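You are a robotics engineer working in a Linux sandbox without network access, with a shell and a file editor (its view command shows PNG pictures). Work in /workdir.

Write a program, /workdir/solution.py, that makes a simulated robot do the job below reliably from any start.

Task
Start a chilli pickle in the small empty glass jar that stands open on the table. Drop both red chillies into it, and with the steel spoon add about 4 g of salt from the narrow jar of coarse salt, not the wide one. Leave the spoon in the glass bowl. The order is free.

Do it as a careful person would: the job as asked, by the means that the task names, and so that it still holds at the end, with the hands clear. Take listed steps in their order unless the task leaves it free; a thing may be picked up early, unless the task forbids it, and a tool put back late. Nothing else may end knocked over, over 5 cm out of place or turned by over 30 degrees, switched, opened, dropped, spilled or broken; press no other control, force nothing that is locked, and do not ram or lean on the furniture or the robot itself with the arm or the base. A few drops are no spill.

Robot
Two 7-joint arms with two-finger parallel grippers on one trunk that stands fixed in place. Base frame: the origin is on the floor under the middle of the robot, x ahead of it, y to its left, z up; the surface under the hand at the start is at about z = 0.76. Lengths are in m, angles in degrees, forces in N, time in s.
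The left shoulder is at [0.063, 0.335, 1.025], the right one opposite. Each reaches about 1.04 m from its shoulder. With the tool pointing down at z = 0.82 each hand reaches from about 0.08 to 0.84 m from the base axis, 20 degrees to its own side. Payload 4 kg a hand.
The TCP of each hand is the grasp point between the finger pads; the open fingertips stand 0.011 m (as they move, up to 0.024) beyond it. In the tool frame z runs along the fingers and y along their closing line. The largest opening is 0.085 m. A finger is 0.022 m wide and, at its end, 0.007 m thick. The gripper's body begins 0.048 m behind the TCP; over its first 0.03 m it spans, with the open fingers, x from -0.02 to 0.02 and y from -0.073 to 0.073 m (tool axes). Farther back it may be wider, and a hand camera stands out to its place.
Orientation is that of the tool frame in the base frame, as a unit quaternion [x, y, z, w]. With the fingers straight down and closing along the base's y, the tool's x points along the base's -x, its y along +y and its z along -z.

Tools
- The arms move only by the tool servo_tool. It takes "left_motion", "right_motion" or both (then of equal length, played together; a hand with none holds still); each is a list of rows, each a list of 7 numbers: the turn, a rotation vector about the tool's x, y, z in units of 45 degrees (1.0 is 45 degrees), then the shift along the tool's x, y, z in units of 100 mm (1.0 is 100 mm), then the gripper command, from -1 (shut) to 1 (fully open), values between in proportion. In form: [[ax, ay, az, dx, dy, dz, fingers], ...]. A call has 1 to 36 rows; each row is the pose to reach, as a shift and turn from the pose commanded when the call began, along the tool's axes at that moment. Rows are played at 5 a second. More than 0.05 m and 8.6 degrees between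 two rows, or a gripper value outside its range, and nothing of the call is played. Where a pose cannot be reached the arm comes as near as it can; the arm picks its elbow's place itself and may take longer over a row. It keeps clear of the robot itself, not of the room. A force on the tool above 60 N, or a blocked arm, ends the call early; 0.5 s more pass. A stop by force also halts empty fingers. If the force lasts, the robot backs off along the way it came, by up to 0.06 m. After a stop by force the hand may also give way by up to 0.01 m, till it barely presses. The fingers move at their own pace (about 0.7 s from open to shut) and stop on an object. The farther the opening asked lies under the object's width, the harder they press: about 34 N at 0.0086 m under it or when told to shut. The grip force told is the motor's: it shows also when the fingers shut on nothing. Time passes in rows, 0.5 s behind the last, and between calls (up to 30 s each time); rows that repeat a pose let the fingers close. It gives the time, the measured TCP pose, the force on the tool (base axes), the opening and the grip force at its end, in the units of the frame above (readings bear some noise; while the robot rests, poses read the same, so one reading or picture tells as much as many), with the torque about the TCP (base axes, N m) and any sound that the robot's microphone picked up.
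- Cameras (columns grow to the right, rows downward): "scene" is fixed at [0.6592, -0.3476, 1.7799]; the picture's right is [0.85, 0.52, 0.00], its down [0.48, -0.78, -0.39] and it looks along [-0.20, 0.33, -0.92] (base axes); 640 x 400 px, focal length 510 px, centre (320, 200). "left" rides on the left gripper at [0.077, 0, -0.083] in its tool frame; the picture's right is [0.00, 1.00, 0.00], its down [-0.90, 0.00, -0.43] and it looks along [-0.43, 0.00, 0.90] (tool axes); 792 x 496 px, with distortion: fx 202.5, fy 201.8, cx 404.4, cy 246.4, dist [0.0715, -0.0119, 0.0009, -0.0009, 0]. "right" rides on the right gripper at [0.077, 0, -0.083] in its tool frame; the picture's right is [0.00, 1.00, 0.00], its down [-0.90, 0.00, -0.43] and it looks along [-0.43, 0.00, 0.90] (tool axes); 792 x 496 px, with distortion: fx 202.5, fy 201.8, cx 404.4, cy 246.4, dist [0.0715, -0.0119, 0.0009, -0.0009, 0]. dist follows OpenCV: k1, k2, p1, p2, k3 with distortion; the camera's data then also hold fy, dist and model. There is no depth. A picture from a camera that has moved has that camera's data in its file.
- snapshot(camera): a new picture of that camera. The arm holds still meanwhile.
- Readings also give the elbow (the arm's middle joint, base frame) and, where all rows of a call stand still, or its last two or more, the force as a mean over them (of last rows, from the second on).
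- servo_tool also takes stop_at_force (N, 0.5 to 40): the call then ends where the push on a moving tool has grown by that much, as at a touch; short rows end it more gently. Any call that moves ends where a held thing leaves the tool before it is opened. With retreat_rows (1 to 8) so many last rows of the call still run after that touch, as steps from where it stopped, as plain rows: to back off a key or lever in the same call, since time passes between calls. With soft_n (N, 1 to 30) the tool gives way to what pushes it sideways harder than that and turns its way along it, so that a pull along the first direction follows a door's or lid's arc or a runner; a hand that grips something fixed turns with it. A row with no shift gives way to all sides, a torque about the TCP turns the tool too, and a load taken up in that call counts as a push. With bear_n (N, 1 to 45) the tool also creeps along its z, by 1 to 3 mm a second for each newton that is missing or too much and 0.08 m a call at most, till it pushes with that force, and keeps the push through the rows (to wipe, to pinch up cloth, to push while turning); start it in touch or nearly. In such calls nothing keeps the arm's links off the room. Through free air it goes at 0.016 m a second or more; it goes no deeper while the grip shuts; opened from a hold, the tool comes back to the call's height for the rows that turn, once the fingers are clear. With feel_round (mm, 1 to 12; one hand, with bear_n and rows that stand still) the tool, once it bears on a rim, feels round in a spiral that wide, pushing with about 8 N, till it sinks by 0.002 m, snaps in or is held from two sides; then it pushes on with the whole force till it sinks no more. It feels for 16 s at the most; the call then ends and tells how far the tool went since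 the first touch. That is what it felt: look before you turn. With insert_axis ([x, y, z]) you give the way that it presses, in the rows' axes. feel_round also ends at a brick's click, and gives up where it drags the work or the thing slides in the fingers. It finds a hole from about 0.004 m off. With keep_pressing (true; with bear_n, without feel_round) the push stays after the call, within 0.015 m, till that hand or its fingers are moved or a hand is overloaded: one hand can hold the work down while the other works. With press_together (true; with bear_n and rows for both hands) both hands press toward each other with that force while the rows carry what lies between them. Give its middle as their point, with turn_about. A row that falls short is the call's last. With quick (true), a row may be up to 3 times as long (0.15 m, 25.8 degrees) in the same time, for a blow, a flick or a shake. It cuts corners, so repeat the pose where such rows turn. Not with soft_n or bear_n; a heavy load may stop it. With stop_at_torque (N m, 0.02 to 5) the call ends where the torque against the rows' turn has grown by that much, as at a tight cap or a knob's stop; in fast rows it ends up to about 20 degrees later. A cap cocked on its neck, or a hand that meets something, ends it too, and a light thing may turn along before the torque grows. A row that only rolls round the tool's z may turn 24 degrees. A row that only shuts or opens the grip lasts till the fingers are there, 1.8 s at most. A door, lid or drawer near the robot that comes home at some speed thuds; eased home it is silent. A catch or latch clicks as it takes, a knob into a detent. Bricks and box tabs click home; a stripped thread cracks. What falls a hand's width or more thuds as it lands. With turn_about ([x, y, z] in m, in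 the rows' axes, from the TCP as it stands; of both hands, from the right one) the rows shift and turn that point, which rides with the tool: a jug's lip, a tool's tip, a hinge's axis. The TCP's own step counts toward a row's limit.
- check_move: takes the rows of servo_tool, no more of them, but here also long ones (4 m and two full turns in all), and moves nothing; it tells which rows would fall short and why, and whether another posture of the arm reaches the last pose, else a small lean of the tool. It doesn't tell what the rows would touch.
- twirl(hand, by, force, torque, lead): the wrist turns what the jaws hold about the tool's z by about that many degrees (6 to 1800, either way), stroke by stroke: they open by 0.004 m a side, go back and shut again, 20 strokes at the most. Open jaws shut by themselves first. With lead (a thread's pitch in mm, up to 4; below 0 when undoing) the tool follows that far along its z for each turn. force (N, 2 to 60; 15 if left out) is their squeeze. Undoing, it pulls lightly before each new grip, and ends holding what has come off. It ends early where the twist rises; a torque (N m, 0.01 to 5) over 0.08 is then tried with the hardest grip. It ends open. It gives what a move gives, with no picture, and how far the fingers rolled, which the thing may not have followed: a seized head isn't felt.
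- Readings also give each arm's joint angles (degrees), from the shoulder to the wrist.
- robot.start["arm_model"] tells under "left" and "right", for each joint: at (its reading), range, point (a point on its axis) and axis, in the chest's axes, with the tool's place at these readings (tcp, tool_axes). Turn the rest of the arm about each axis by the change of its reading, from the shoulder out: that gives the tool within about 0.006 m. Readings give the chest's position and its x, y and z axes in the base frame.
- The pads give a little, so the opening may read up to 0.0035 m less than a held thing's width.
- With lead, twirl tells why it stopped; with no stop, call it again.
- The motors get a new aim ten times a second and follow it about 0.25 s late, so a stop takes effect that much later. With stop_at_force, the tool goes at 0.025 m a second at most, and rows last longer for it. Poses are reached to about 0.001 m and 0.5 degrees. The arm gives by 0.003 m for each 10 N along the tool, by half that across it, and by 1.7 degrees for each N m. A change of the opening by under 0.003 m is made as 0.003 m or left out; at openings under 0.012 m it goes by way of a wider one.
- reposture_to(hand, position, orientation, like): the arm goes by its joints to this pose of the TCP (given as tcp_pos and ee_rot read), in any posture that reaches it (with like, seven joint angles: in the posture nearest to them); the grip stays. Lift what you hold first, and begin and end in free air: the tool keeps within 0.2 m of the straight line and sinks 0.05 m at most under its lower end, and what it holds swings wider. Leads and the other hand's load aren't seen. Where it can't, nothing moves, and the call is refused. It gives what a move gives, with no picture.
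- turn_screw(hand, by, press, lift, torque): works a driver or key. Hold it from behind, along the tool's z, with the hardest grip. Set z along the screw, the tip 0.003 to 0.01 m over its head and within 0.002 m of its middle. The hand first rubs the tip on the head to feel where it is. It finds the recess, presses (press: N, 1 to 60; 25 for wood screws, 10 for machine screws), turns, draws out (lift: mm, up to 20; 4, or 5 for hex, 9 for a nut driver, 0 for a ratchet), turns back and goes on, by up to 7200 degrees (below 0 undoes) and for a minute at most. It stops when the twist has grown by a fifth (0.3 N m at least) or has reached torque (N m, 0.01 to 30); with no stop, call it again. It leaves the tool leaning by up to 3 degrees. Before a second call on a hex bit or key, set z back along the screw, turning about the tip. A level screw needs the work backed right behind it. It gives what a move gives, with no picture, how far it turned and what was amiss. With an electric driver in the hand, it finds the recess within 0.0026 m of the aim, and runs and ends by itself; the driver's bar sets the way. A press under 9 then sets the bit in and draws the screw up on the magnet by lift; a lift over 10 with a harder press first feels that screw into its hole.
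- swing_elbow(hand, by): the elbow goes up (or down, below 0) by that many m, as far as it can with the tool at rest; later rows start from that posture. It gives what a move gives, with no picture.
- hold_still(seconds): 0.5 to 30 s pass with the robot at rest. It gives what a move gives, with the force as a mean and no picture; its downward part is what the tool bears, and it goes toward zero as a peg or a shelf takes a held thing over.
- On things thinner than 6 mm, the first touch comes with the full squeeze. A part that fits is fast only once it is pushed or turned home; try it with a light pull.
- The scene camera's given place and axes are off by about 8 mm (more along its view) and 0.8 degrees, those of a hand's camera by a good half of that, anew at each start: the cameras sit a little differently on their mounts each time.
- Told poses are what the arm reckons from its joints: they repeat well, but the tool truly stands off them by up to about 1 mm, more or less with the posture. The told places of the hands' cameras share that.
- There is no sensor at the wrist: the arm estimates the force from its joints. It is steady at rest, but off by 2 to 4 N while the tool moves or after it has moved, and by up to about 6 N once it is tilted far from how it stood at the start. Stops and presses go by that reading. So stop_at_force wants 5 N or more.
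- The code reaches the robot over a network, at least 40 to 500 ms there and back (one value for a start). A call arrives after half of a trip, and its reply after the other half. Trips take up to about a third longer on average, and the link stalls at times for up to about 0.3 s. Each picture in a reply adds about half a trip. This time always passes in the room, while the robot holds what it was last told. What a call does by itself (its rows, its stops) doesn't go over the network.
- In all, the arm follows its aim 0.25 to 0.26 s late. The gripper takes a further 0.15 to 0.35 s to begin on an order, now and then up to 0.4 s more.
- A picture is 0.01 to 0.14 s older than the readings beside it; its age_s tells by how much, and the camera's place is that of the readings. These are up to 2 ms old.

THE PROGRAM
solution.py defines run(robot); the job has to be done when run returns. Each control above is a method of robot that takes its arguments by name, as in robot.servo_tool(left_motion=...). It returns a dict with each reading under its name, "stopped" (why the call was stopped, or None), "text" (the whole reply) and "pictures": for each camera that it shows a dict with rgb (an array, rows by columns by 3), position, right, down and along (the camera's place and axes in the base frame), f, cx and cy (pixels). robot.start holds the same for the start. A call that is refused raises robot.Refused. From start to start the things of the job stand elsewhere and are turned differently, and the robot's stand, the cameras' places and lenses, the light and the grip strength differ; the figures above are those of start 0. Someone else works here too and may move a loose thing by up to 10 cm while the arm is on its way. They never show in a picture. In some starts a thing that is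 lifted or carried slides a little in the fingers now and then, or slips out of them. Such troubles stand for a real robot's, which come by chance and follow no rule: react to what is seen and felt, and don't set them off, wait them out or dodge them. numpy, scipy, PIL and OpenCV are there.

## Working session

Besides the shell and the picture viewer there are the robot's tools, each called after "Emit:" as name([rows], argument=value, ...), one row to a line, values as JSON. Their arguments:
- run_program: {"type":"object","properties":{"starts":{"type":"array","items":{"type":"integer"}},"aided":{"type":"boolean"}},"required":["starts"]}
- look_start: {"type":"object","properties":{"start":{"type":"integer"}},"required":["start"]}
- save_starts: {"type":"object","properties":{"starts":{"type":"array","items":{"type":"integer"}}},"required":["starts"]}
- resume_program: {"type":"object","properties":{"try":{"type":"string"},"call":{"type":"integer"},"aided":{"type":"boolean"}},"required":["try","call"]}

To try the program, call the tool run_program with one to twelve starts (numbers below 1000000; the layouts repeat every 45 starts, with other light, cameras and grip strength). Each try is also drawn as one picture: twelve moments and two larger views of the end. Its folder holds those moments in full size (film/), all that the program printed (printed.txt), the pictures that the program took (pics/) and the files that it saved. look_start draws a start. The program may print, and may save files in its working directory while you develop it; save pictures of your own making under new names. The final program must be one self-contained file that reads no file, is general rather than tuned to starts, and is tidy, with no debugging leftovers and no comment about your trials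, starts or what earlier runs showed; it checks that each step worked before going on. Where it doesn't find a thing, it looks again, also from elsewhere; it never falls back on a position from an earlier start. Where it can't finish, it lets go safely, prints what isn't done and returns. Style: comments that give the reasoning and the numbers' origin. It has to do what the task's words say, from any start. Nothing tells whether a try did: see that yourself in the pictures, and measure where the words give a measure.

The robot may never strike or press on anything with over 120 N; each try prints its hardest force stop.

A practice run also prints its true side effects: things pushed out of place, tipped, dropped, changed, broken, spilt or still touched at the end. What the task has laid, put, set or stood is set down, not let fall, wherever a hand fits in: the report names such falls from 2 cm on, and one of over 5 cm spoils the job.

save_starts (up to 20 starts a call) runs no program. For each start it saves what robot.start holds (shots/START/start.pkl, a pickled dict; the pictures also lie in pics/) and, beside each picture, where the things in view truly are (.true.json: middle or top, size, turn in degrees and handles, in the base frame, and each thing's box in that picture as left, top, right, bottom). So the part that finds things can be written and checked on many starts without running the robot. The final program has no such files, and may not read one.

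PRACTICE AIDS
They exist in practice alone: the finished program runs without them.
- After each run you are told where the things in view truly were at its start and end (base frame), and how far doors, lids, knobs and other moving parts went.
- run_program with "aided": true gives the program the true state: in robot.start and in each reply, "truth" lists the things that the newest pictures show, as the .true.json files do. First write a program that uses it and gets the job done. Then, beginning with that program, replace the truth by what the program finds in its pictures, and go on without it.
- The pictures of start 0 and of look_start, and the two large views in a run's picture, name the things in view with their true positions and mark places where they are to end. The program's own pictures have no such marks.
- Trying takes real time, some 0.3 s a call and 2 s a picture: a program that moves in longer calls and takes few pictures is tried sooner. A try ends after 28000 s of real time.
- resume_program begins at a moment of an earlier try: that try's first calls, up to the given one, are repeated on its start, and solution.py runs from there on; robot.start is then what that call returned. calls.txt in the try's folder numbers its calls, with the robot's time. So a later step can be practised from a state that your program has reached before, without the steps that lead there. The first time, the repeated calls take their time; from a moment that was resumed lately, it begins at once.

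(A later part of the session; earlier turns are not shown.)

```bash
cd /workdir && sed -n 120,179p src/20_camera.py; sed -n 1,85p src/30_arms.py; cat src/47_jar.py src/48_salt.py
```

```text
    points = grid.points(TABLE)
    grains = [p.grain(points) for p in (a, b)]
    usable = a.shows(points) & b.shows(points) & (np.maximum(*grains) < 0.0045)
    half = 13
    usable = cv2.erode(usable.astype(np.uint8), np.ones((2 * half + 7,) * 2, np.uint8), borderValue=0)
    usable[:half + reach + 1] = usable[-half - reach - 1:] = 0
    usable[:, :half + reach + 1] = usable[:, -half - reach - 1:] = 0
    if not usable.any():
        return None
    flat = [blur(p.sample(np.log(p.rgb[..., 1].astype(np.float32) + 12), points), 0.9) for p in (a, b)]
    flat = [f - blur(f, 6) for f in flat]
    corners = cv2.goodFeaturesToTrack(flat[0], 150, 0.02, 12, mask=usable, blockSize=13)
    found = []
    for j, i in [] if corners is None else corners[:, 0].astype(int):
        w = half + reach
        score = cv2.matchTemplate(flat[1][i - w:i + w + 1, j - w:j + w + 1],
                                  flat[0][i - half:i + half + 1, j - half:j + half + 1], cv2.TM_CCOEFF_NORMED)
        place, best = peak(score)
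        if best > 0.75 and np.abs(place - reach).max() < reach - 0.5:
            found.append([i, j, i + place[0] - reach, j + place[1] - reach, np.hypot(grains[0][i, j], grains[1][i, j])])
    if len(found) < 8:
        return None
    found = np.array(found)
    return (a, b, a.bearings(a.project(grid.at(found[:, :2], TABLE))),
            b.bearings(b.project(grid.at(found[:, 2:4], TABLE))), found[:, 4])


def calibrate(pictures, mounts):
    """Finds how each camera sits on its mount: with the right mounts, a spot of the cloth lies
    at the same place in all pictures. The priors are the told errors of the cameras. Returns the
    number of spots that agree."""
    names = sorted({p.name for p in pictures})
    spread = np.tile([0.003, 0.003, 0.006, 0.006, 0.006, 0.006], len(names))

    def misfit(x, pairs):
        trial = dict(zip(names, (x * spread).reshape(-1, 6)))
        parts = [x]
        for a, b, seen_a, seen_b, size in pairs:
            spots = []
            for p, seen in ((a, seen_a), (b, seen_b)):
                T = p.place(trial[p.name])
                rays = seen @ T[:3, :3].T
                spots.append(T[:2, 3] + rays[:, :2] * ((TABLE - T[2, 3]) / rays[:, 2:]))
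            error = (spots[0] - spots[1]) / (0.3 * size[:, None] + 0.0003)
            parts.append((error / (1 + np.sum(error ** 2, 1, keepdims=True) / 4) ** 0.35).ravel())
        return np.concatenate(parts)

    x = np.concatenate([mounts[n] for n in names]) / spread
    agreeing = 0
    for reach in (10, 4):
        pairs = [m for a, b in itertools.combinations(pictures, 2) for m in [cloth_matches(a, b, reach)] if m]
        if not pairs:
            break
        fit = least_squares(misfit, x, args=(pairs,), max_nfev=25)
        x = fit.x
        for n, m in zip(names, (x * spread).reshape(-1, 6)):
            mounts[n][:] = m
        agreeing = int(np.sum(np.hypot(*fit.fun[len(x):].reshape(-1, 2).T) < 1.2))
    return agreeing


# ---------------------------------------------------------------- the arms and what is in their way

class Arm:
    """Kinematics of one arm from the told model. Every method works on a batch of postures."""

    def __init__(self, start, hand):
        model, chest = start["arm_model"][hand], np.array(start["chest position"])
        self.zero, self.limits = np.radians(model["at"]), np.radians(model["range"])
        self.points = np.array(model["point"]) + chest
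        self.axes = np.array([unit(a) for a in model["axis"]])
        self.shoulder = self.points[1]
        self.tool = pose(np.array(model["tcp"]) + chest,
                         Rotation.from_matrix(np.array(model["tool_axes"]).T).as_matrix())
        self.twists = np.zeros((7, 4, 4))
        for twist, axis, point in zip(self.twists, self.axes, self.points):
            twist[:3, :3] = np.cross(axis, np.eye(3)).T
            twist[:3, 3] = -np.cross(axis, point)

    def forward(self, q):
        """Tool pose, and a point and the direction of each joint axis."""
        t = (q - self.zero)[..., None, None]
        links = np.eye(4) + np.sin(t) * self.twists + (1 - np.cos(t)) * (self.twists @ self.twists)
        for i in range(1, 7):
            links[..., i, :, :] = links[..., i - 1, :, :] @ links[..., i, :, :]
        R = links[..., :3, :3]
        return (links[..., 6, :, :] @ self.tool, (R @ self.points[..., None])[..., 0] + links[..., :3, 3],
                (R @ self.axes[..., None])[..., 0])

    def approach(self, q, goal, rounds, frozen=()):
        """Least joint motion toward the goals, which is also how the robot follows its rows.
        Returns the postures and how far they fall short (m; a radian counts as 0.3 m)."""
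        for k in range(rounds + 1):
            T, points, directions = self.forward(q)
            spin = Rotation.from_matrix(goal[:, :3, :3] @ T[:, :3, :3].transpose(0, 2, 1)).as_rotvec()
            error = np.hstack([goal[:, :3, 3] - T[:, :3, 3], 0.3 * spin])
            if k == rounds:
                return q, np.linalg.norm(error, axis=1)
            J = np.concatenate([np.cross(directions, T[:, None, :3, 3] - points), 0.3 * directions], 2)
            J[:, list(frozen)] = 0
            step = (J @ np.linalg.solve(J.transpose(0, 2, 1) @ J + 1e-4 * np.eye(6), error[..., None]))[..., 0]
            step *= np.minimum(1, 0.4 / (np.abs(step).max(1, keepdims=True) + 1e-9))
            q = np.clip(q + step, *self.limits.T)

    def follow(self, q, paths):
        """Postures and shortfalls along paths of tool poses; short paths wait at their end."""
        postures, shortfalls = [], []
        for k in range(max(map(len, paths))):
            q, short = self.approach(q, np.array([p[min(k, len(p) - 1)] for p in paths]), 3)
            postures.append(q)
            shortfalls.append(short)
        return np.stack(postures, 1), np.stack(shortfalls, 1)

    def upright(self, goals):
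        """For each goal the two postures with the elbow on top: wrist bent one way or the other."""
        goals = np.repeat(np.array(goals), 2, 0)
        upper, fore, hand = 0.421, 0.314, 0.31          # link lengths, from the told model
        wrist = goals[:, :3, 3] - hand * goals[:, :3, 2] - self.shoulder
        span = np.clip(np.linalg.norm(wrist, axis=1), 0.25, 0.73)
        q = np.zeros((len(goals), 7))
        q[:, 0] = -np.arctan2(wrist[:, 1], wrist[:, 0])
        q[:, 1] = (np.arctan2(np.hypot(wrist[:, 0], wrist[:, 1]), wrist[:, 2])
                   - np.arccos((upper ** 2 + span ** 2 - fore ** 2) / (2 * upper * span)))
        q[:, 3] = np.arccos((span ** 2 - upper ** 2 - fore ** 2) / (2 * upper * fore))
        # The three wrist joints are Euler angles about their axes as they stand at zero.
        T, _, directions = self.forward(q)
        z, y = directions[:, 4], directions[:, 5]
        y = y - z * np.sum(y * z, 1, keepdims=True)
        B = np.stack([np.cross(y, z), y, z], 2)
        rest = B.transpose(0, 2, 1) @ goals[:, :3, :3] @ T[:, :3, :3].transpose(0, 2, 1) @ B
        side = np.tile([1.0, -1.0], len(goals) // 2)
        q[:, 4] = np.arctan2(side * rest[:, 1, 2], side * rest[:, 0, 2])
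        q[:, 5] = side * np.arccos(np.clip(rest[:, 2, 2], -1, 1))
        q[:, 6] = np.arctan2(side * rest[:, 2, 1], -side * rest[:, 2, 0]) * np.sign(np.sum(z * directions[:, 6], 1))
        return self.approach(np.clip(q, *self.limits.T), goals, 6)[0]

    def strain(self, q):
        """Cost of a posture: joints near their ends, the arm nearly stretched, the elbow swung aside."""
        room = np.degrees(np.minimum(q - self.limits[:, 0], self.limits[:, 1] - q))
        stretched = np.maximum(0, 30 - np.degrees(q[..., 3])) / 20
        return np.sum((np.maximum(0, 14 - room) / 8) ** 2, -1) + stretched ** 2 + (q[..., 2] / 1.3) ** 2

    def balls(self, q, opening, load):
        """The arm, the hand and its load as balls (x, y, z, radius). The hand's are measured from
        side views: fingers, knuckles, body, the camera, the boxes beside and behind it."""


# The salt jar's frame: origin in the middle of its mouth, z up its axis, x away from the hand.
JAR_HEIGHT = 0.1225
# Seen from the hand that holds it, the glass draws dark lines along the rim, the far side of the
# neck's foot and the near side of the shoulder. Rows: radius, depth under the rim, from and to (degrees).
JAR_LINES = ((0.0303, 0, -180, 180), (0.029, 0.0145, -80, 80), (0.0362, 0.027, 125, 235))
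JAR_RIM_EDGES = ((0.0313, 0, -180, 180), (0.028, 0, -180, 180))


def held_jar_poses(x):
    """Poses in the tool frame from rows of: the mouth (3) and the axis' lean back toward the hand."""
    poses = np.tile(np.eye(4), (len(x), 1, 1))
    poses[:, :3, :3] = Rotation.from_euler("Y", x[:, 3], degrees=True).as_matrix() @ axes([1, 0, 0], [0, 0, 1])
    poses[:, :3, 3] = x[:, :3]
    return poses


def fit_held_jar(picture, guess):
    """The jar's pose in the hand, from that hand's own picture, and how well it fits (up to 1)."""
    grey = np.log(picture.rgb.astype(np.float32).mean(2) + 10)
    dark = np.tanh((blur(grey, 6) - blur(grey, 1.8)) / 0.25)
    slope = np.dstack([cv2.Sobel(blur(grey, 1), cv2.CV_32F, a, b, scale=1 / 8) for a, b in ((1, 0), (0, 1))])

    def arcs(x, rows, ahead=0.0):
        points = np.array([r * heading(np.linspace(a, b, 48) + ahead, np.zeros(48)).T - d * UP for r, d, a, b in rows])
        poses = (picture.tool @ held_jar_poses(x))[:, None]
        return points @ poses[..., :3, :3].swapaxes(-1, -2) + poses[..., None, :3, 3]

    def lines(x):
        return picture.sample(dark, arcs(x, JAR_LINES)).mean((1, 2))

    def edges(x):
        points = arcs(x, JAR_RIM_EDGES)
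        run = picture.project(arcs(x, JAR_RIM_EDGES, 1.0)) - picture.project(points)
        run /= np.linalg.norm(run, axis=-1, keepdims=True)
        g = picture.sample(slope, points)
        across, along = np.abs(g[..., 0] * run[..., 1] - g[..., 1] * run[..., 0]), np.abs(np.sum(g * run, -1))
        return np.tanh((across - 2 * along) / 0.12).mean((1, 2))

    # A jar that slides turns about the pads, which lie at the TCP, and moves along its axis or out of them.
    lean = np.degrees(np.arctan2(-guess[2, 2], guess[0, 2]))
    trials = np.array([[*turn([0, 1, 0], more) @ (guess[:3, 3] + up * guess[:3, 2] + out * guess[:3, 0]), lean + more]
                       for more in np.arange(-16, 16.1, 1) for up in np.arange(-0.022, 0.0101, 0.001)
                       for out in np.arange(-0.006, 0.0061, 0.002)])
    starts, rough = [[*guess[:3, 3], lean]], lines(trials)
    for _ in range(6):
        starts.append(trials[np.argmax(rough)])
        rough[np.all(np.abs(trials - starts[-1]) < [0.0015, 1, 0.0015, 2.5], 1)] = -1

    def score(x):
        return (edges(x) + lines(x)) / 2

    fits = [climb(score, start, [0.0007, 0.0007, 0.0007, 1.2], tries=120) for start in starts]
    fits = [climb(score, start, [0.0005, 0.0003, 0.0005, 1.0], tries=120) for start, _ in fits]
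    best, fit = max(fits, key=lambda found: found[1])
    DEBUG('   held jar', best.round(4), round(fit, 2), [round(f, 2) for _, f in fits])
    return held_jar_poses(best[None])[0], fit


JAR_FLOOR = 0.768           # height of the grains on the floor of the standing jar


def disc(diameter):
    return cv2.getStructuringElement(cv2.MORPH_ELLIPSE, (diameter, diameter))


def salt_in_jar(picture, rim):
    """Grams on the jar's floor, seen from above. So little lies in one layer, and its grains are
    greyer and brighter than the cloth under the glass. In red the cloth is nearly even, so that
    colour gives the light that falls there."""
    grid = Grid.around(rim, 0.045, 0.00025)
    points = grid.points(JAR_FLOOR)
    floor = np.linalg.norm(points[..., :2] - rim[:2], axis=-1) < 0.0368
    bright = np.log(picture.sample(picture.rgb[..., 0].astype(np.float32), points) + 8)
    red = picture.sample(redness(picture), points)
    salt = red < -0.05
    for _ in range(3):
        cloth = np.float32(floor & (cv2.dilate(np.uint8(salt), disc(7)) == 0))
        over = bright - blur(bright * cloth, 24) / (blur(cloth, 24) + 1e-9)
        salt = (over - 0.75 * red > 0.27) | (red < -0.17)
    # Closing takes in the shaded facets; opening takes out the cloth's pale threads.
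    salt = cv2.morphologyEx(cv2.morphologyEx(np.uint8(salt & floor), cv2.MORPH_CLOSE, disc(3)), cv2.MORPH_OPEN, disc(7))
    if DEBUG: picture.mask = salt
    # A small grain covers 10 square mm. Those that lie alone tell how far this picture's blur moves all edges.
    cell = 1000 * grid.step
    areas = np.bincount(ndimage.label(salt)[0].ravel())[1:] * cell ** 2
    alone = areas[(6 < areas) & (areas < 20)]
    small = np.median(alone) if len(alone) > 3 else 10
    edge = cell * sum(cv2.arcLength(c, True) for c in cv2.findContours(salt, cv2.RETR_LIST, cv2.CHAIN_APPROX_NONE)[0])
    area = areas[areas > 0.62 * small].sum() - edge * (np.sqrt(small) - np.sqrt(10)) / np.sqrt(np.pi)
    return float(0.008 * area)          # 0.08 g for a small grain, 0.33 g for a big one of 43 square mm


def salt_on_spoon(picture, spoon, heaped):
    """Grams in the spoon's bowl, from close by, good to about a fifth. Bare steel is smooth but for
    one long highlight; only among grains do edges run two ways at once."""
    cell = 0.2
    middle = carry(spoon, (-0.005, 0, 0.148))
    facing = axes(middle - picture.eye, spoon[:3, 2])
    points = middle + (np.moveaxis(np.indices((260, 220)), 0, -1) - [130, 110]) @ facing[:, :2].T * cell / 1000
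    outline = np.zeros(picture.rgb.shape[:2], np.uint8)
    cv2.fillPoly(outline, [np.int32(np.rint(picture.project(carry(spoon, spoon_outline(0.12, 1, 0.001)[0]))))], 1)
    bowl = picture.sample(outline, points)
    inner = np.float32(cv2.erode(bowl, disc(13)))
    a, b = np.gradient(blur(np.log(picture.sample(picture.rgb.astype(np.float32).mean(2), points) + 70), 1.8))
    size = np.hypot(a, b)
    noise = np.percentile(np.abs(a - blur(a, 6))[40:110, 60:160], 60)       # the bowl's rear half is mostly bare
    a, b = (np.clip((size - 3 * noise - 0.001) / 0.006, 0, 1) * g / (size + 1e-9) * inner for g in (a, b))
    aa, bb, ab = (blur(g, 4.5) / (blur(inner, 4.5) + 1e-3) for g in (a * a, b * b, a * b))
    corners = (aa + bb) / 2 - np.hypot((aa - bb) / 2, ab)
    salt = ndimage.binary_fill_holes(cv2.morphologyEx(np.uint8(corners > 0.06) * bowl, cv2.MORPH_CLOSE, disc(15)))
    salt = cv2.erode(np.uint8(salt) | 1 - bowl, disc(7)) & bowl
    area = salt.sum() * cell ** 2
    if DEBUG: picture.mask, picture.points, picture.area = salt, points, area
    # The heap grows higher as it grows wider: 430 square mm weigh 4.3 g as scooped, 3.4 g once tipped level.
    return float(0.0038 * area + (1.45e-5 if heaped else 0.95e-5) * area ** 2)
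```

```bash
cd /workdir && cat src/60_job.py src/80_chillies.py src/90_run.py
```

```text
# ---------------------------------------------------------------- handling and looking

# Where the hands look from: position, azimuth and dip of the tool. The camera looks 25 degrees lower.
VIEWS = (("left", (0.48, 0.27, 1.04), -8, 56), ("right", (0.46, -0.22, 1.04), 15, 56),
         ("right", (0.68, -0.17, 1.02), 20, 42), ("left", (0.78, 0.25, 1.02), -12, 42))
MORE_VIEWS = (("left", (0.72, 0.45, 1.04), 20, 42), ("right", (0.70, -0.45, 1.04), -15, 42),
              ("right", (0.55, -0.10, 1.06), 35, 65), ("left", (0.55, 0.10, 1.06), -35, 65))
NEAR_VIEWS = (("right", (0.42, -0.28, 1.05), 0, 70), ("left", (0.42, 0.08, 1.05), -20, 70))
REST = {"left": pose((0.52, 0.33, 1.05), axes(heading(0, 50), UP)),
        "right": pose((0.57, -0.28, 1.05), axes(heading(58, 15), UP))}


class Slipped(Exception):
    """A thing has left the fingers, or was never between them."""


def back(T, distance):
    return shifted(T, -distance * T[:3, 2])


class Worker(Hands):
    """Knows where the vessels stand and what the hands hold, and keeps checking both."""

    def __init__(self, robot):
        super().__init__(robot)
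        self.pictures = [self.picture(h, robot.start) for h in HANDS]
        self.places = {}                        # middle of each vessel's rim
        self.held = {h: None for h in HANDS}
        self.in_hand = {}                       # pose of the held thing in the tool frame
        self.bulk = {}                          # balls round it, in its own frame
        self.width = {}                         # opening that the fingers read on it

    def go(self, hand, *poses, **options):
        arrived = self.move(hand, *poses, **options)
        self.feel(hand, arrived)
        if not arrived:
            raise GiveUp("the %s hand was stopped (%s)" % (hand, self.stop))

    def go_best(self, hand, options, opening=None, **more):
        try:
            index = self.reach(hand, options, None if self.held[hand] else opening, **more)
        except GiveUp:
            self.feel(hand, False)
            raise
        self.feel(hand, True)
        return index

    def feel(self, hand, arrived):
        """Fingers that have lost their thing shut further."""
        if self.held[hand] and not arrived:
            self.now = self.robot.hold_still(seconds=1.0)
        for h in HANDS:
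            if self.held[h] and (self.opening(h) < 0.5 * self.width[h] - 0.001 or h == hand and "left the tool" in (self.stop or "")):
                name, self.held[h], self.load[h] = self.held[h], None, []
                raise Slipped("the %s slipped out of the %s hand" % (name, h))

    def grasp(self, hand, name, widths, in_hand, balls):
        """Shuts the fingers; balls (x, y, z, radius) give the thing's bulk in its own frame."""
        before, width = self.opening(hand), self.fingers(hand, 0.0)
        DEBUG('   grasp', hand, name, width, self.now[hand + '_finger_force'], self.now[hand + '_contact_force'], self.now['time_s'])
        if not widths[0] <= width <= widths[1]:
            self.fingers(hand, before)
            self.go(hand, back(self.aim[hand], 0.06), step=0.02)
            raise Slipped("the %s hand did not get hold of the %s" % (hand, name))
        self.held[hand], self.width[hand], self.bulk[hand] = name, width, balls
        self.hold(hand, in_hand)

    def hold(self, hand, in_hand):
        self.in_hand[hand] = in_hand
        self.load[hand] = [(*carry(in_hand, ball[:3]), ball[3]) for ball in self.bulk[hand]]

    def release(self, hand, opening):
        self.held[hand], self.load[hand] = None, []
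        self.fingers(hand, opening)

    def holding(self, hand, thing):
        """The tool pose that has the held thing at this pose."""
        return thing @ inverse(self.in_hand[hand])

    def rise(self, hand):
        """Straight up, till the hand is over the jars; at full stretch it has to draw in, too."""
        here = self.aim[hand]
        if here[2, 3] < 0.95:
            inward = unit((self.arms[hand].shoulder - here[:3, 3]) * [1, 1, 0])
            ends = [shifted(here, (0.96 - here[2, 3]) * UP + more * inward) for more in (0, 0.03, 0.08)]
            short = self.arms[hand].follow(np.tile(self.joints(hand), (3, 1)), [line(here, end) for end in ends])[1].max(1)
            self.go(hand, ends[int(np.argmin(np.maximum(short, 0.002)))], step=0.025)

    def rest(self, hand):
        self.go_best(hand, [(0, [REST[hand] @ BY_THE_FACES if self.held[hand] == "spoon" else REST[hand]])], opening=0.085)

    def insist(self, step, times=5):
        """A step starts from what it sees, so after a slip it is simply begun again."""
        for remaining in range(times)[::-1]:
            try:
                return step()
            except Slipped as slip:
                print(slip)
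                DEBUG('SLIP', slip, self.now['time_s'], self.stop, [self.tool(h)[:3, 3].round(3) for h in HANDS])
                if not remaining:
                    raise GiveUp(slip)

    def look_from(self, hand, position, azimuth, dip):
        self.go_best(hand, [(0, [pose(position, axes(heading(azimuth, dip), UP))])], opening=0.085)
        return self.picture(hand)

    def note(self, name, place):
        self.places[name] = place
        self.room.glass[name] = (place[0], place[1], RIMS[name][2], RIMS[name][1] + 0.001)
        self.room.clear(place, RIMS[name][2] + 0.03)

    def place(self, name):
        if name not in self.places:
            raise GiveUp("the %s was not found" % name)
        return self.places[name]

    def survey(self):
        """Looks over the table, sets the cameras right and finds the three vessels."""
        for views in (VIEWS, MORE_VIEWS):
            self.pictures += [self.look_from(*view) for view in views]
            calibrate(self.pictures[-8:], self.mounts)
            self.room.survey(self.pictures)
            for name in ("salt jar", "glass bowl", "empty jar"):
                others = [place for other, place in self.places.items() if other != name]
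                place, score = find_vessel(self.pictures, name, *WORKTOP, others)
                DEBUG(name, place.round(4), round(score, 2))
                if score > 0.27:
                    self.note(name, place)
            if len(self.places) == 3:
                return

    def view(self, hand):
        """A picture in which what the hand holds is known to hide the room."""
        picture = self.picture(hand)
        picture.cover = [(*carry(picture.tool, ball[:3]), ball[3]) for ball in self.load[hand]]
        return picture

    def still_there(self, name, hand):
        """Checks a vessel's place and makes it more exact. One that is off by over 4 mm may be on the
        move, so two looks have to agree. Returns the last picture, or None if the vessel is gone."""
        for _ in range(4):
            picture, last = self.view(hand), self.places[name]
            place, score = find_vessel([picture], name, last, 0.012)
            DEBUG('   check', name, place.round(4), (place - last).round(4), round(score, 2), TRUTH(name))
            if score < 0.24:
                return None
            self.note(name, place)
            if np.linalg.norm(place - last) < 0.004:
                return picture
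        return None

    def find_again(self, name, hand):
        """A vessel is not where it was: it may have been moved by up to 0.1 m. The hand looks from
        higher up and from both sides; it does not turn, so that it spills nothing."""
        self.rise(hand)
        raised, pictures = shifted(self.aim[hand], 0.025 * UP), []
        forward = azimuth_of(raised[:3, 2] + 0.3 * raised[:3, 0])
        others = [place for other, place in self.places.items() if other != name]
        for side, behind, reach in ((-0.07, 0.05, 0.13), (0.07, 0.05, 0.13), (-0.13, 0.13, 0.25), (0.13, 0.13, 0.25)):
            for share in (1, 0.5, 0):
                spot = shifted(raised, share * side * heading(forward + 90) - behind * heading(forward))
                if self.can(hand, [spot], (name,)):
                    self.go(hand, spot, step=0.025)
                    break
            pictures.append(self.view(hand))
            place, score = find_vessel(pictures[-3:], name, self.places[name], reach, others)
            DEBUG('   again', name, place.round(4), round(score, 2), TRUTH(name))
            if len(pictures) > 1 and score > 0.27:
                return self.note(name, place)
        raise GiveUp("the %s is not to be seen" % name)

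    def come_to(self, hand, name, options_for, closer=0, **more):
        """Goes to the first pose of the best option for that vessel, and on by so many more, and makes
        sure at both that the vessel has not been moved meanwhile. Returns the option's index and the
        last picture."""
        for _ in range(4):
            index = self.go_best(hand, options_for(self.place(name)), **more)
            picture = self.still_there(name, hand)
            if picture and closer:
                self.go(hand, *options_for(self.places[name])[index][1][1:closer + 1], step=0.02, swing=5)
                picture = self.still_there(name, hand)
            if picture:
                return index, picture
            self.find_again(name, hand)
        raise GiveUp("the %s does not stay in its place" % name)


# ---------------------------------------------------------------- the chillies

POD_BALLS = [(x, 0, 0, 0.008) for x in (-0.05, -0.035, -0.02, 0.02, 0.035, 0.05)]     # the stalk may be at either end
FINGERTIP = 0.024           # beyond the TCP, with the fingers nearly shut


def pinch(pod, side, pitch, lean):
    """The fingertips either side of a lying pod, their lowest corner 0.5 mm over the table. The tool
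    stands upright with its x along the pod, or is pitched along it and leant across it to reach further."""
    R = axes(-UP, side * pod[:3, 0]) @ turn([0, 1, 0], pitch) @ turn([1, 0, 0], lean)
    height = TABLE + 0.0005 - FINGERTIP * R[2, 2] + 0.011 * abs(R[2, 0]) + 0.012 * abs(R[2, 1])
    across = -0.008 * min(1, pitch / 20)
    along = (pod[2, 3] - height - across * R[2, 0]) / R[2, 2]
    return pose(pod[:3, 3] - R @ [across, 0, along], R)


def pinch_keys(grip):
    """From 0.11 m back the whole pod shows beyond the fingers."""
    return [back(grip, 0.11), back(grip, 0.022), grip, shifted(back(grip, 0.06), 0.07 * UP)]


class Job(Salter):
    def __init__(self, robot):
        super().__init__(robot)
        self.pods = []              # last known poses of the red chillies on the table
        self.pods_in = 0
        self.red = 0.0              # area of red that has shown in the jar

    def look_around(self):
        self.survey()
        self.pods = find_chillies(self.pictures, Grid.around(*WORKTOP, 0.002))[:2]
        if "glass bowl" in self.places:
            self.see_spoon(self.pictures)

    def chillies_outside(self, pictures, grid):
        """A pod that is in the jar shows through the glass, so the jar is blanked out."""
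        x, y, _ = self.place("empty jar")
        for picture in pictures:
            picture.cover = picture.cover + [(x, y, z, 0.046) for z in (0.78, 0.81, 0.84)]
        return find_chillies(pictures, grid)

    def search_chillies(self):
        for hand in HANDS:
            self.rise(hand)
        pictures = []
        for views in (NEAR_VIEWS, VIEWS, MORE_VIEWS):
            pictures += [self.look_from(*view) for view in views]
            self.pods = self.chillies_outside(pictures, Grid.around(*WORKTOP, 0.002))[:2 - self.pods_in]
            if self.pods:
                return
        raise GiveUp("no further red chilli is to be seen")

    def drop_options(self, hand, rim, in_hand):
        """The hand lies nearly level, so that the pod hangs into the mouth. Its lower end, up to 58 mm from
        the fingers, leans back toward the hand and stays 9 mm inside the glass; the fingers keep 7 mm over it.
        Right over the jar the hand hides it, so it comes by a place beside it."""
        pitch = abs(dip_of(UP * in_hand[2, 0] + heading(0) * abs(in_hand[0, 0])))
        toward, side = azimuth_of(rim - self.arms[hand].shoulder), 1 if hand == "left" else -1
        found = []
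        for more, dip in itertools.product(range(-45, 46, 15), (-5, 5, 15, 25, 33)):
            if 5 <= dip + pitch <= 46:
                ahead = max(0, 0.058 * np.sin(np.radians(dip + pitch)) - 0.022)
                height = max(0.006, 0.019 + in_hand[0, 3] - (0.0315 + ahead) * np.tan(np.radians(dip)))
                R = axes(heading(toward + more, dip), UP)
                drop = pose(rim + ahead * heading(toward + more) + height * UP - R @ in_hand[:3, 3], R)
                over = shifted(drop, 0.062 * UP)
                beside = shifted(over, 0.012 * UP - 0.05 * heading(toward + more) + side * 0.065 * heading(toward + more + 90))
                found.append((abs(more) / 30 + abs(dip + pitch - 25) / 5, [beside, over, drop, shifted(back(drop, 0.04), 0.08 * UP)]))
        return found

    def plan_pinch(self, pod):
        """The best hand for that pod, its ways of pinching it as (penalty, way), and whether it also reaches the jar."""
        self.room.open_up(pod[:3, 3], 0.14)
        plans = []
        for hand in HANDS:
            ways = list(itertools.product((1, -1), (0, 15, 28, 40), (0, -15, 15)))
            options = [(way[1] / 2 + abs(way[2]), pinch_keys(pinch(pod, *way))) for way in ways]
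            ranked = self.rank(hand, options, 0.036, HANDS)
            if ranked:
                best = ways[ranked[0][1]]
                drops = self.rank(hand, self.drop_options(hand, self.place("empty jar"), inverse(pinch(pod, *best)) @ pod), 0.01,
                                  HANDS + ("empty jar",))
                far = np.linalg.norm(pod[:3, 3] - self.arms[hand].shoulder)
                plans.append((ranked[0][0] + 20 * far + (drops[0][0] if drops else 1000), hand,
                              [(penalty, way) for (penalty, _), way in zip(options, ways) if way[1] <= best[1]], bool(drops)))
        DEBUG('   pinch plans', [(round(p[0], 1), p[1]) for p in plans])
        return min(plans, key=lambda plan: plan[0])[1:] if plans else None

    def pick_chilli(self, hand, ways):
        """Returns False where the first of the known pods turns out to lie elsewhere."""
        pod = self.pods.pop(0)
        other = HANDS[1 - HANDS.index(hand)]
        self.rise(hand)
        self.rest(other)
        index = self.go_best(hand, [(penalty, pinch_keys(pinch(pod, *way))) for penalty, way in ways], opening=0.036)
        TAG('pod')
        seen = self.chillies_outside([self.view(hand)], Grid.around(pod[:3, 3], 0.17, 0.001))
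        seen = [p for p in seen if all(gap(p, known)[0] > 0.025 for known in self.pods)]
        DEBUG('   pod', pod[:3, 3].round(4), [p[:3, 3].round(4) for p in seen], ways[index], TRUTH('chilli'))
        if not seen:
            return False
        seen = min(seen, key=lambda p: gap(p, pod)[0])
        if seen[:3, 0] @ pod[:3, 0] < 0:
            seen = seen @ pose(rotation=turn(UP, 180))
        self.pods.insert(0, seen)
        if gap(seen, pod)[0] > 0.02 or gap(seen, pod)[1] > 20:
            return False
        _, near, grip, up = pinch_keys(pinch(seen, *ways[index][1]))
        self.go(hand, near, step=0.025)
        self.move(hand, grip, step=0.005, stop_at_force=12)
        self.grasp(hand, "chilli", (0.003, 0.015), inverse(grip) @ seen, POD_BALLS)
        self.go(hand, up, step=0.02)
        return True

    def drop_chilli(self, hand):
        def options(rim):
            return self.drop_options(hand, rim, self.in_hand[hand])

        self.rise(hand)
        index, _ = self.come_to(hand, "empty jar", options, closer=2, skip=("empty jar",))
        *_, drop, away = options(self.places["empty jar"])[index][1]
        self.go(hand, drop)
        self.release(hand, 0.028)
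        self.pods.pop(0)
        self.go(hand, away, step=0.02)
        self.fingers(hand, 0.085)
        self.pods_in += self.chilli_went_in(hand)

    def chilli_went_in(self, hand):
        """More red shows in the jar (a pod adds 200 square mm or more), and no pod lies beside it.
        One pod can hide the other, so the hand looks from up to three places."""
        start = self.aim[hand]
        for aside in (0, 0.05, -0.05):
            spot = start @ pose((0, aside, 0))
            if aside and self.can(hand, [spot]):
                self.go(hand, spot)
            TAG('dropped')
            picture = self.still_there("empty jar", hand)
            if not picture:
                self.find_again("empty jar", hand)
                picture = self.view(hand)
            red = red_in_jar(picture, self.places["empty jar"])
            beside = [pod for pod in self.chillies_outside([picture], Grid.around(self.places["empty jar"], 0.17, 0.001))
                      if all(gap(pod, known)[0] > 0.025 for known in self.pods)]
            DEBUG('   dropped', len(beside), round(red * 1e6), TRUTH('chilli'))
            self.pods += beside[:1]
            if beside or red > self.red + 0.00012:
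                break
        self.red = max(self.red, red)
        return not beside and self.red > 0.00012

    def lay_chilli_down(self, hand):
        """On free cloth in the middle, where the other hand can take it."""
        self.rise(hand)
        points = self.room.grid.points(TABLE + POD_RADIUS)
        free = self.room.cloth.copy()
        for x, y, radius, _ in [*self.room.glass.values(), *[(*pod[:2, 3], 0.05, 0) for pod in self.pods[1:]]]:
            free &= np.hypot(points[..., 0] - x, points[..., 1] - y) > radius
        room = np.minimum(ndimage.distance_transform_edt(free) * self.room.grid.step, 0.1)
        spot = self.room.grid.at(peak(room - 0.1 * np.hypot(points[..., 0] - 0.45, points[..., 1]))[0], TABLE + POD_RADIUS)
        pods = [pose(spot, axes(UP, heading(azimuth))) for azimuth in range(0, 360, 20)]
        options = [(0, pinch_keys(shifted(self.holding(hand, pod), 0.001 * UP))) for pod in pods]
        index = self.go_best(hand, options)
        _, near, down, up = options[index][1]
        self.go(hand, near, step=0.025)
        self.move(hand, down, step=0.005, stop_at_force=10)
        self.release(hand, 0.03)
        self.pods[0] = pods[index]
        self.go(hand, up, step=0.025)

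    def add_chillies(self):
        out_of_reach = 0
        for _ in range(10):
            if self.pods_in == 2:
                return
            if not self.pods:
                self.search_chillies()
            plan = self.plan_pinch(self.pods[0])
            if not plan:
                out_of_reach += 1
                if out_of_reach > len(self.pods):
                    raise GiveUp("%d lie out of reach" % len(self.pods))
                self.pods.append(self.pods.pop(0))
                continue
            hand, ways, reaches_jar = plan
            try:
                if self.pick_chilli(hand, ways):
                    self.drop_chilli(hand) if reaches_jar else self.lay_chilli_down(hand)
            except Slipped:
                # It has fallen about where the hand is now; the next look tells where.
                self.pods[0][:2, 3] = carry(self.tool(hand), (0, 0, FINGERTIP))[:2]
                raise
        raise GiveUp("only %d got into the jar" % self.pods_in)

    def let_go(self):
        """Whatever has gone wrong, nothing stays in the hands and they end clear of the things."""
        for hand in HANDS:
            if self.held[hand] == "chilli":
                self.lay_chilli_down(hand)
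            self.rise(hand)
            self.rest(hand)


def run(robot):
    """The salt goes in first, while the jar's floor is bare and the grains on it can be counted."""
    job = Job(robot)
    steps = (("look over the table", job.look_around), ("add the salt", job.add_salt),
             ("put the salt jar back", job.return_salt_jar), ("leave the spoon in the glass bowl", job.return_spoon),
             ("drop both red chillies in", job.add_chillies), ("clear the hands", job.let_go))
    for text, step in steps:
        try:
            job.insist(step)
        except (GiveUp, robot.Refused) as reason:
            print("Not done: %s (%s)." % (text, reason))
        DEBUG('STEP', text, job.now['time_s'])
    print("In the jar: about %.1f g of salt and %d red chillies." % (job.salt, job.pods_in))
```

```bash
cd /workdir && sed -n 1,230p src/70_salt.py
```

```text
# ---------------------------------------------------------------- the salt

SALT_WANTED = 4.0
SPOON_BALLS = [(0, 0, z, 0.008) for z in (0.06, 0.08, 0.1)] + [(-0.004, 0, z, 0.017) for z in (0.128, 0.153)]
JAR_TILT = 75               # the salt heaps at about 45 degrees, so it gathers at the low wall and stays in
JAR_ROLL = 50               # about the jar's axis, which brings the left camera over its mouth
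UPRIGHT, DRAWN_BACK, OVER_SPOON = 0, 1, 3       # indices into a station's poses
SHOW = (0.018, 0.006, -10)  # where in the salt jar's mouth the spoon is shown to the left camera
GRAMS_PER_DEPTH = 500       # each mm that the spoon goes further into the heap loads half a gram


def spoon_at(place, azimuth, dip, roll=0.0):
    """Pose of the spoon with its tip at that place."""
    R = axes(heading(azimuth, dip), UP) @ turn([0, 0, 1], roll)
    return pose(place - R @ SPOON_TIP, R)


def spoon_in_jar(jar, depth, low, slant, roll=0.0):
    """Pose of the spoon in the tilted jar: its tip so deep under the rim and so far from the axis
    toward the low wall, its handle steeper than the axis by slant."""
    axis = jar[:3, 2]
    down = -unit(UP - axis * axis[2])
    return spoon_at(jar[:3, 3] - depth * axis + low * down, azimuth_of(-axis), dip_of(-axis) + slant, roll)


def from_behind(spoon):
    """The right hand looks with its camera on top, rolls, and takes the handle's last 40 mm by its flat
    faces. It closes 2 mm high and 1.5 degrees flatter, so it lifts the spoon and doesn't lever it on the rim."""
    in_line = spoon @ pose((0.002, 0, 0.017), turn([0, 1, 0], 1.5))
    grip = in_line @ BY_THE_FACES
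    return [shifted(back(in_line, 0.075), 0.02 * UP), back(grip, 0.05), grip, shifted(back(grip, 0.01), 0.09 * UP)]


class Salter(Worker):
    """The salt lies 90 mm down in a jar with a mouth of 56 mm, where a spoon can't be levelled. So the
    left hand tilts that jar toward the spoon in the right hand."""

    def __init__(self, robot):
        super().__init__(robot)
        self.salt = 0.0             # grams in the pickle jar
        self.heap = 0.0655          # depth under the tilted jar's rim at which the spoon meets salt
        self.home = None            # pose in which the salt jar stood
        self.station = None         # its poses for scooping
        self.jar_fit = 0.34         # least score at which the jar is taken as seen in the hand
        self.spoon = None           # pose of the spoon in the glass bowl, as long as that is known

    # -- the spoon

    def see_spoon(self, pictures):
        spoon, fit = find_leaning_spoon(pictures, self.place("glass bowl"))
        self.spoon = spoon if fit > 0.22 else None
        for along in (0, 0.03) * (fit > 0.22):
            self.room.clear(carry(spoon, (0, 0, along)), 0.035)
        return self.spoon is not None

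    def look_for_spoon(self):
        """Both hands look into the glass bowl, then again from elsewhere."""
        for hand in HANDS:
            self.rise(hand)
        for more, dip in ((0, 50), (35, 35)):
            pictures = []
            for hand in HANDS:
                def options(bowl):
                    toward = azimuth_of(bowl - self.arms[hand].shoulder) + more * (1 if hand == "right" else -1)
                    return [(abs(aside) / 20 + far * 10, [pose(bowl - far * z, axes(z, UP))]) for aside in (0, -20, 20)
                            for z in [heading(toward + aside, dip)] for far in (0.2, 0.26)]

                pictures.append(self.come_to(hand, "glass bowl", options, opening=0.085)[1])
                if self.see_spoon(pictures):
                    return
                self.rest(hand)
        raise GiveUp("the spoon is not to be seen in the glass bowl")

    def spoon_still_there(self, hand):
        """A last look before the fingers go to the handle."""
        picture = self.still_there("glass bowl", hand)
        if not picture:
            self.spoon = None
            self.find_again("glass bowl", hand)
        return bool(picture) and self.see_spoon([picture])

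    def turn_spoon(self, turns):
        """The left hand pinches the handle from above and turns the spoon round in its bowl by one
        of these (penalty, degrees)."""
        def keys(by, dip, side, swing):
            outward = azimuth_of(-self.spoon[:3, 2])
            z = heading(outward, dip)
            grip = pose(carry(self.spoon, (0, 0, 0.029)) - 0.014 * z, axes(z, side * heading(outward, dip - 90)))
            steps = np.linspace(0, by, 1 + int(np.ceil(abs(by) / swing)))
            arc = [swung(shifted(grip, 0.012 * UP), self.places["glass bowl"], UP, step) for step in steps]
            view = shifted(back(grip, 0.08), 0.02 * UP - 0.07 * heading(outward) * (side > 0))     # the bowl clear of the fingers
            return [view, back(grip, 0.06), grip, *arc, shifted(arc[-1], -0.0115 * UP), shifted(back(arc[-1], 0.05), 0.04 * UP)]

        ways = [(penalty + abs(dip - 70) / 10 + (side < 0), (by, dip, side))
                for penalty, by in turns for dip in (50, 60, 70, 85) for side in (1, -1)]
        index = self.go_best("left", [(p, keys(*way, 30)) for p, way in ways], opening=0.085, skip=("glass bowl",))
        planned = self.spoon
        if not self.spoon_still_there("left") or gap(planned, self.spoon)[0] > 0.025:
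            return
        _, over, grip, *arc, down, away = keys(*ways[index][1], 7.5)
        spoon, self.spoon = self.spoon, None
        self.go("left", over, opening=0.036, step=0.015)
        self.go("left", grip, step=0.015)
        self.grasp("left", "spoon", (0.009, 0.016), inverse(grip) @ spoon, [])
        self.go("left", arc[0], step=0.006)
        self.go("left", *arc[1:], swing=8)
        self.go("left", down, step=0.004)
        self.release("left", 0.036)
        self.go("left", away)
        self.spoon = swung(spoon, self.places["glass bowl"], UP, ways[index][1][0])

    def take_spoon(self):
        """The scoop needs the spoon in line with the right hand. Where its handle points away from
        that hand, the left one turns it first."""
        for _ in range(7):
            if self.spoon is None:
                self.look_for_spoon()
            bowl = self.places["glass bowl"]
            off = wrap(azimuth_of(self.arms["right"].shoulder - bowl) - azimuth_of(-self.spoon[:3, 2]))
            turns = [0] + [wrap(off + more) for more in range(-45, 46, 15)]
            options = [(abs(wrap(by - off)) / 15, from_behind(swung(self.spoon, bowl, UP, by))) for by in turns]
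            ranked = self.rank("right", options, 0.036, ("glass bowl", "left"))
            if not ranked:
                raise GiveUp("the right hand cannot get at the spoon")
            costs = {turns[index]: cost for cost, index, _ in ranked[::-1]}
            if costs.get(0, np.inf) > ranked[0][0] + 8:
                good = sorted(costs, key=costs.get)[:3]
                whole = [(costs[by] + abs(by + more) / 90, by + more) for by in good for more in (0, -360 * np.sign(by))]
                partly = [(30, part * by) for _, by in whole[:2] for part in (0.35, 0.6)]
                self.make_way("right", bowl)
                self.turn_spoon(whole + partly)
                continue
            self.make_way("left", bowl)
            planned = self.spoon
            self.go_best("right", [(0, from_behind(planned))], opening=0.036, skip=("glass bowl",))
            if self.spoon_still_there("right") and gap(planned, self.spoon)[0] < 0.025:
                spoon, self.spoon = self.spoon, None
                _, near, grip, up = from_behind(spoon)
                self.go("right", near, grip, step=0.015, swing=8.2)
                self.grasp("right", "spoon", (0, 0.004), held_spoon_poses(np.array([[0, 0, -0.017, 0, 0]]))[0], SPOON_BALLS)
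                self.go("right", up, step=0.02)
                return self.rest("right")
        raise GiveUp("the spoon could not be taken")

    def make_way(self, hand, place):
        if np.linalg.norm(self.aim[hand][:3, 3] - place) < 0.27 and gap(self.aim[hand], REST[hand])[0] > 0.01:
            self.rest(hand)

    def see_held_spoon(self, picture=None):
        """The handle slides between the pads now and then. Returns whether it still lies along the fingers."""
        seen, fit = fit_held_spoon(picture or self.picture("right"), self.tool("right"), self.in_hand["right"])
        if fit > 0.22:
            self.hold("right", seen)
        return self.in_hand["right"][2, 2] > np.cos(np.radians(18))

    def lay_spoon_down(self):
        """Leans the spoon in the glass bowl, 1 mm over where it will rest."""
        def options(bowl):
            toward = azimuth_of(self.arms["right"].shoulder - bowl)
            rests = leaning(bowl, np.array([[toward + more, 0, SPOON_OVERHANG, SPOON_SLOPE, 0.001] for more in range(-45, 46, 15)]))
            grips = [self.holding("right", rest) for rest in rests]
            return [(abs(k - 3), [shifted(back(grip, 0.01), 0.09 * UP), shifted(grip, 0.015 * UP), grip, back(grip, 0.05),
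                                  shifted(back(grip, 0.075), 0.02 * UP)]) for k, grip in enumerate(grips)]

        index, picture = self.come_to("right", "glass bowl", options, skip=("glass bowl",))
        self.see_held_spoon(picture)
        _, near, grip, *away = options(self.places["glass bowl"])[index][1]
        self.go("right", near, step=0.02)
        self.go("right", grip, step=0.005)
        self.release("right", 0.036)
        self.go("right", *away, step=0.025)
        self.spoon_still_there("right")
        self.rise("right")

    # -- the salt jar

    def take_salt_jar(self):
        """From the side and low down, near its centre of mass, where the 3.5 N of its weight cannot
        turn it between the pads. The palm stays just clear of the glass."""
        def options(rim):
            toward = azimuth_of(rim - self.arms["left"].shoulder)
            found = []
            for more, dip, rise in itertools.product(range(-60, 61, 12), (20, 26), (0.0, 0.05)):
                short = 0.002 if dip == 20 else 0.0055
                grip = pose([*rim[:2], TABLE + 0.052] - short * heading(toward + more), axes(heading(toward + more, dip), UP))
                held = inverse(pose([*rim[:2], TABLE + JAR_HEIGHT], axes(UP, grip[:3, 2]))) @ grip
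                found.append((abs(more) / 25 + (dip - 20) / 2 + rise * 10,
                              [shifted(back(grip, 0.095), (0.015 + rise) * UP), shifted(back(grip, 0.055), rise / 2 * UP),
                               grip, shifted(grip, 0.14 * UP), *[jar @ held for jar in self.station_at(0.62, 0.18, 0)]]))
            return found

        self.rise("left")
        index, _ = self.come_to("left", "salt jar", options, closer=1, opening=0.085, skip=("salt jar",))
        _, near, grip, up, *_ = options(self.places["salt jar"])[index][1]
        self.go("left", near, grip, step=0.015)
        self.home = pose([*self.places["salt jar"][:2], TABLE + JAR_HEIGHT], axes(UP, grip[:3, 2]))
        self.grasp("left", "salt jar", (0.069, 0.079), inverse(grip) @ self.home, [(0, 0, -0.085, 0.04), (0, 0, -0.03, 0.04)])
        self.station = None
        del self.room.glass["salt jar"]
        self.go("left", up, step=0.02)

    def see_held_jar(self):
        """Whether the jar shows where it should be in the hand. In poor light the score is lower
        throughout, so the same low score is not doubted twice."""
        seen, fit = fit_held_jar(self.picture("left"), self.in_hand["left"])
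        if fit < self.jar_fit or abs(self.opening("left") - self.width["left"]) > 0.004:
            self.jar_fit = min(self.jar_fit, max(0.85 * fit, 0.24))
            return False
        self.hold("left", seen)
        return True

    def jar_sits_well(self):
        """A jar that has slid far would lead the spoon's handle against the left camera."""
        if not self.see_held_jar():
            return False
        camera = carry(inverse(self.in_hand["left"]), (0.077, 0, -0.083))
        DEBUG('   camera in jar frame', camera.round(4))
        return camera[0] < -0.035 and camera[2] < 0.05

    def move_jar(self, stage):
        """Along the station's poses, from the one that the jar is nearest to."""
        keys = [self.holding("left", jar) for jar in self.station]
        now = int(np.argmin([np.dot(gap(self.aim["left"], key), (1, 0.003)) for key in keys]))
        way = keys[now + 1:stage + 1] if stage > now else keys[stage:now][::-1]
        self.go("left", *way or [keys[stage]], step=0.02, swing=6)

    def put_salt_jar_back(self):
        """To the place and the turn that it had. It is lowered till the table takes it: the last 8 mm
```

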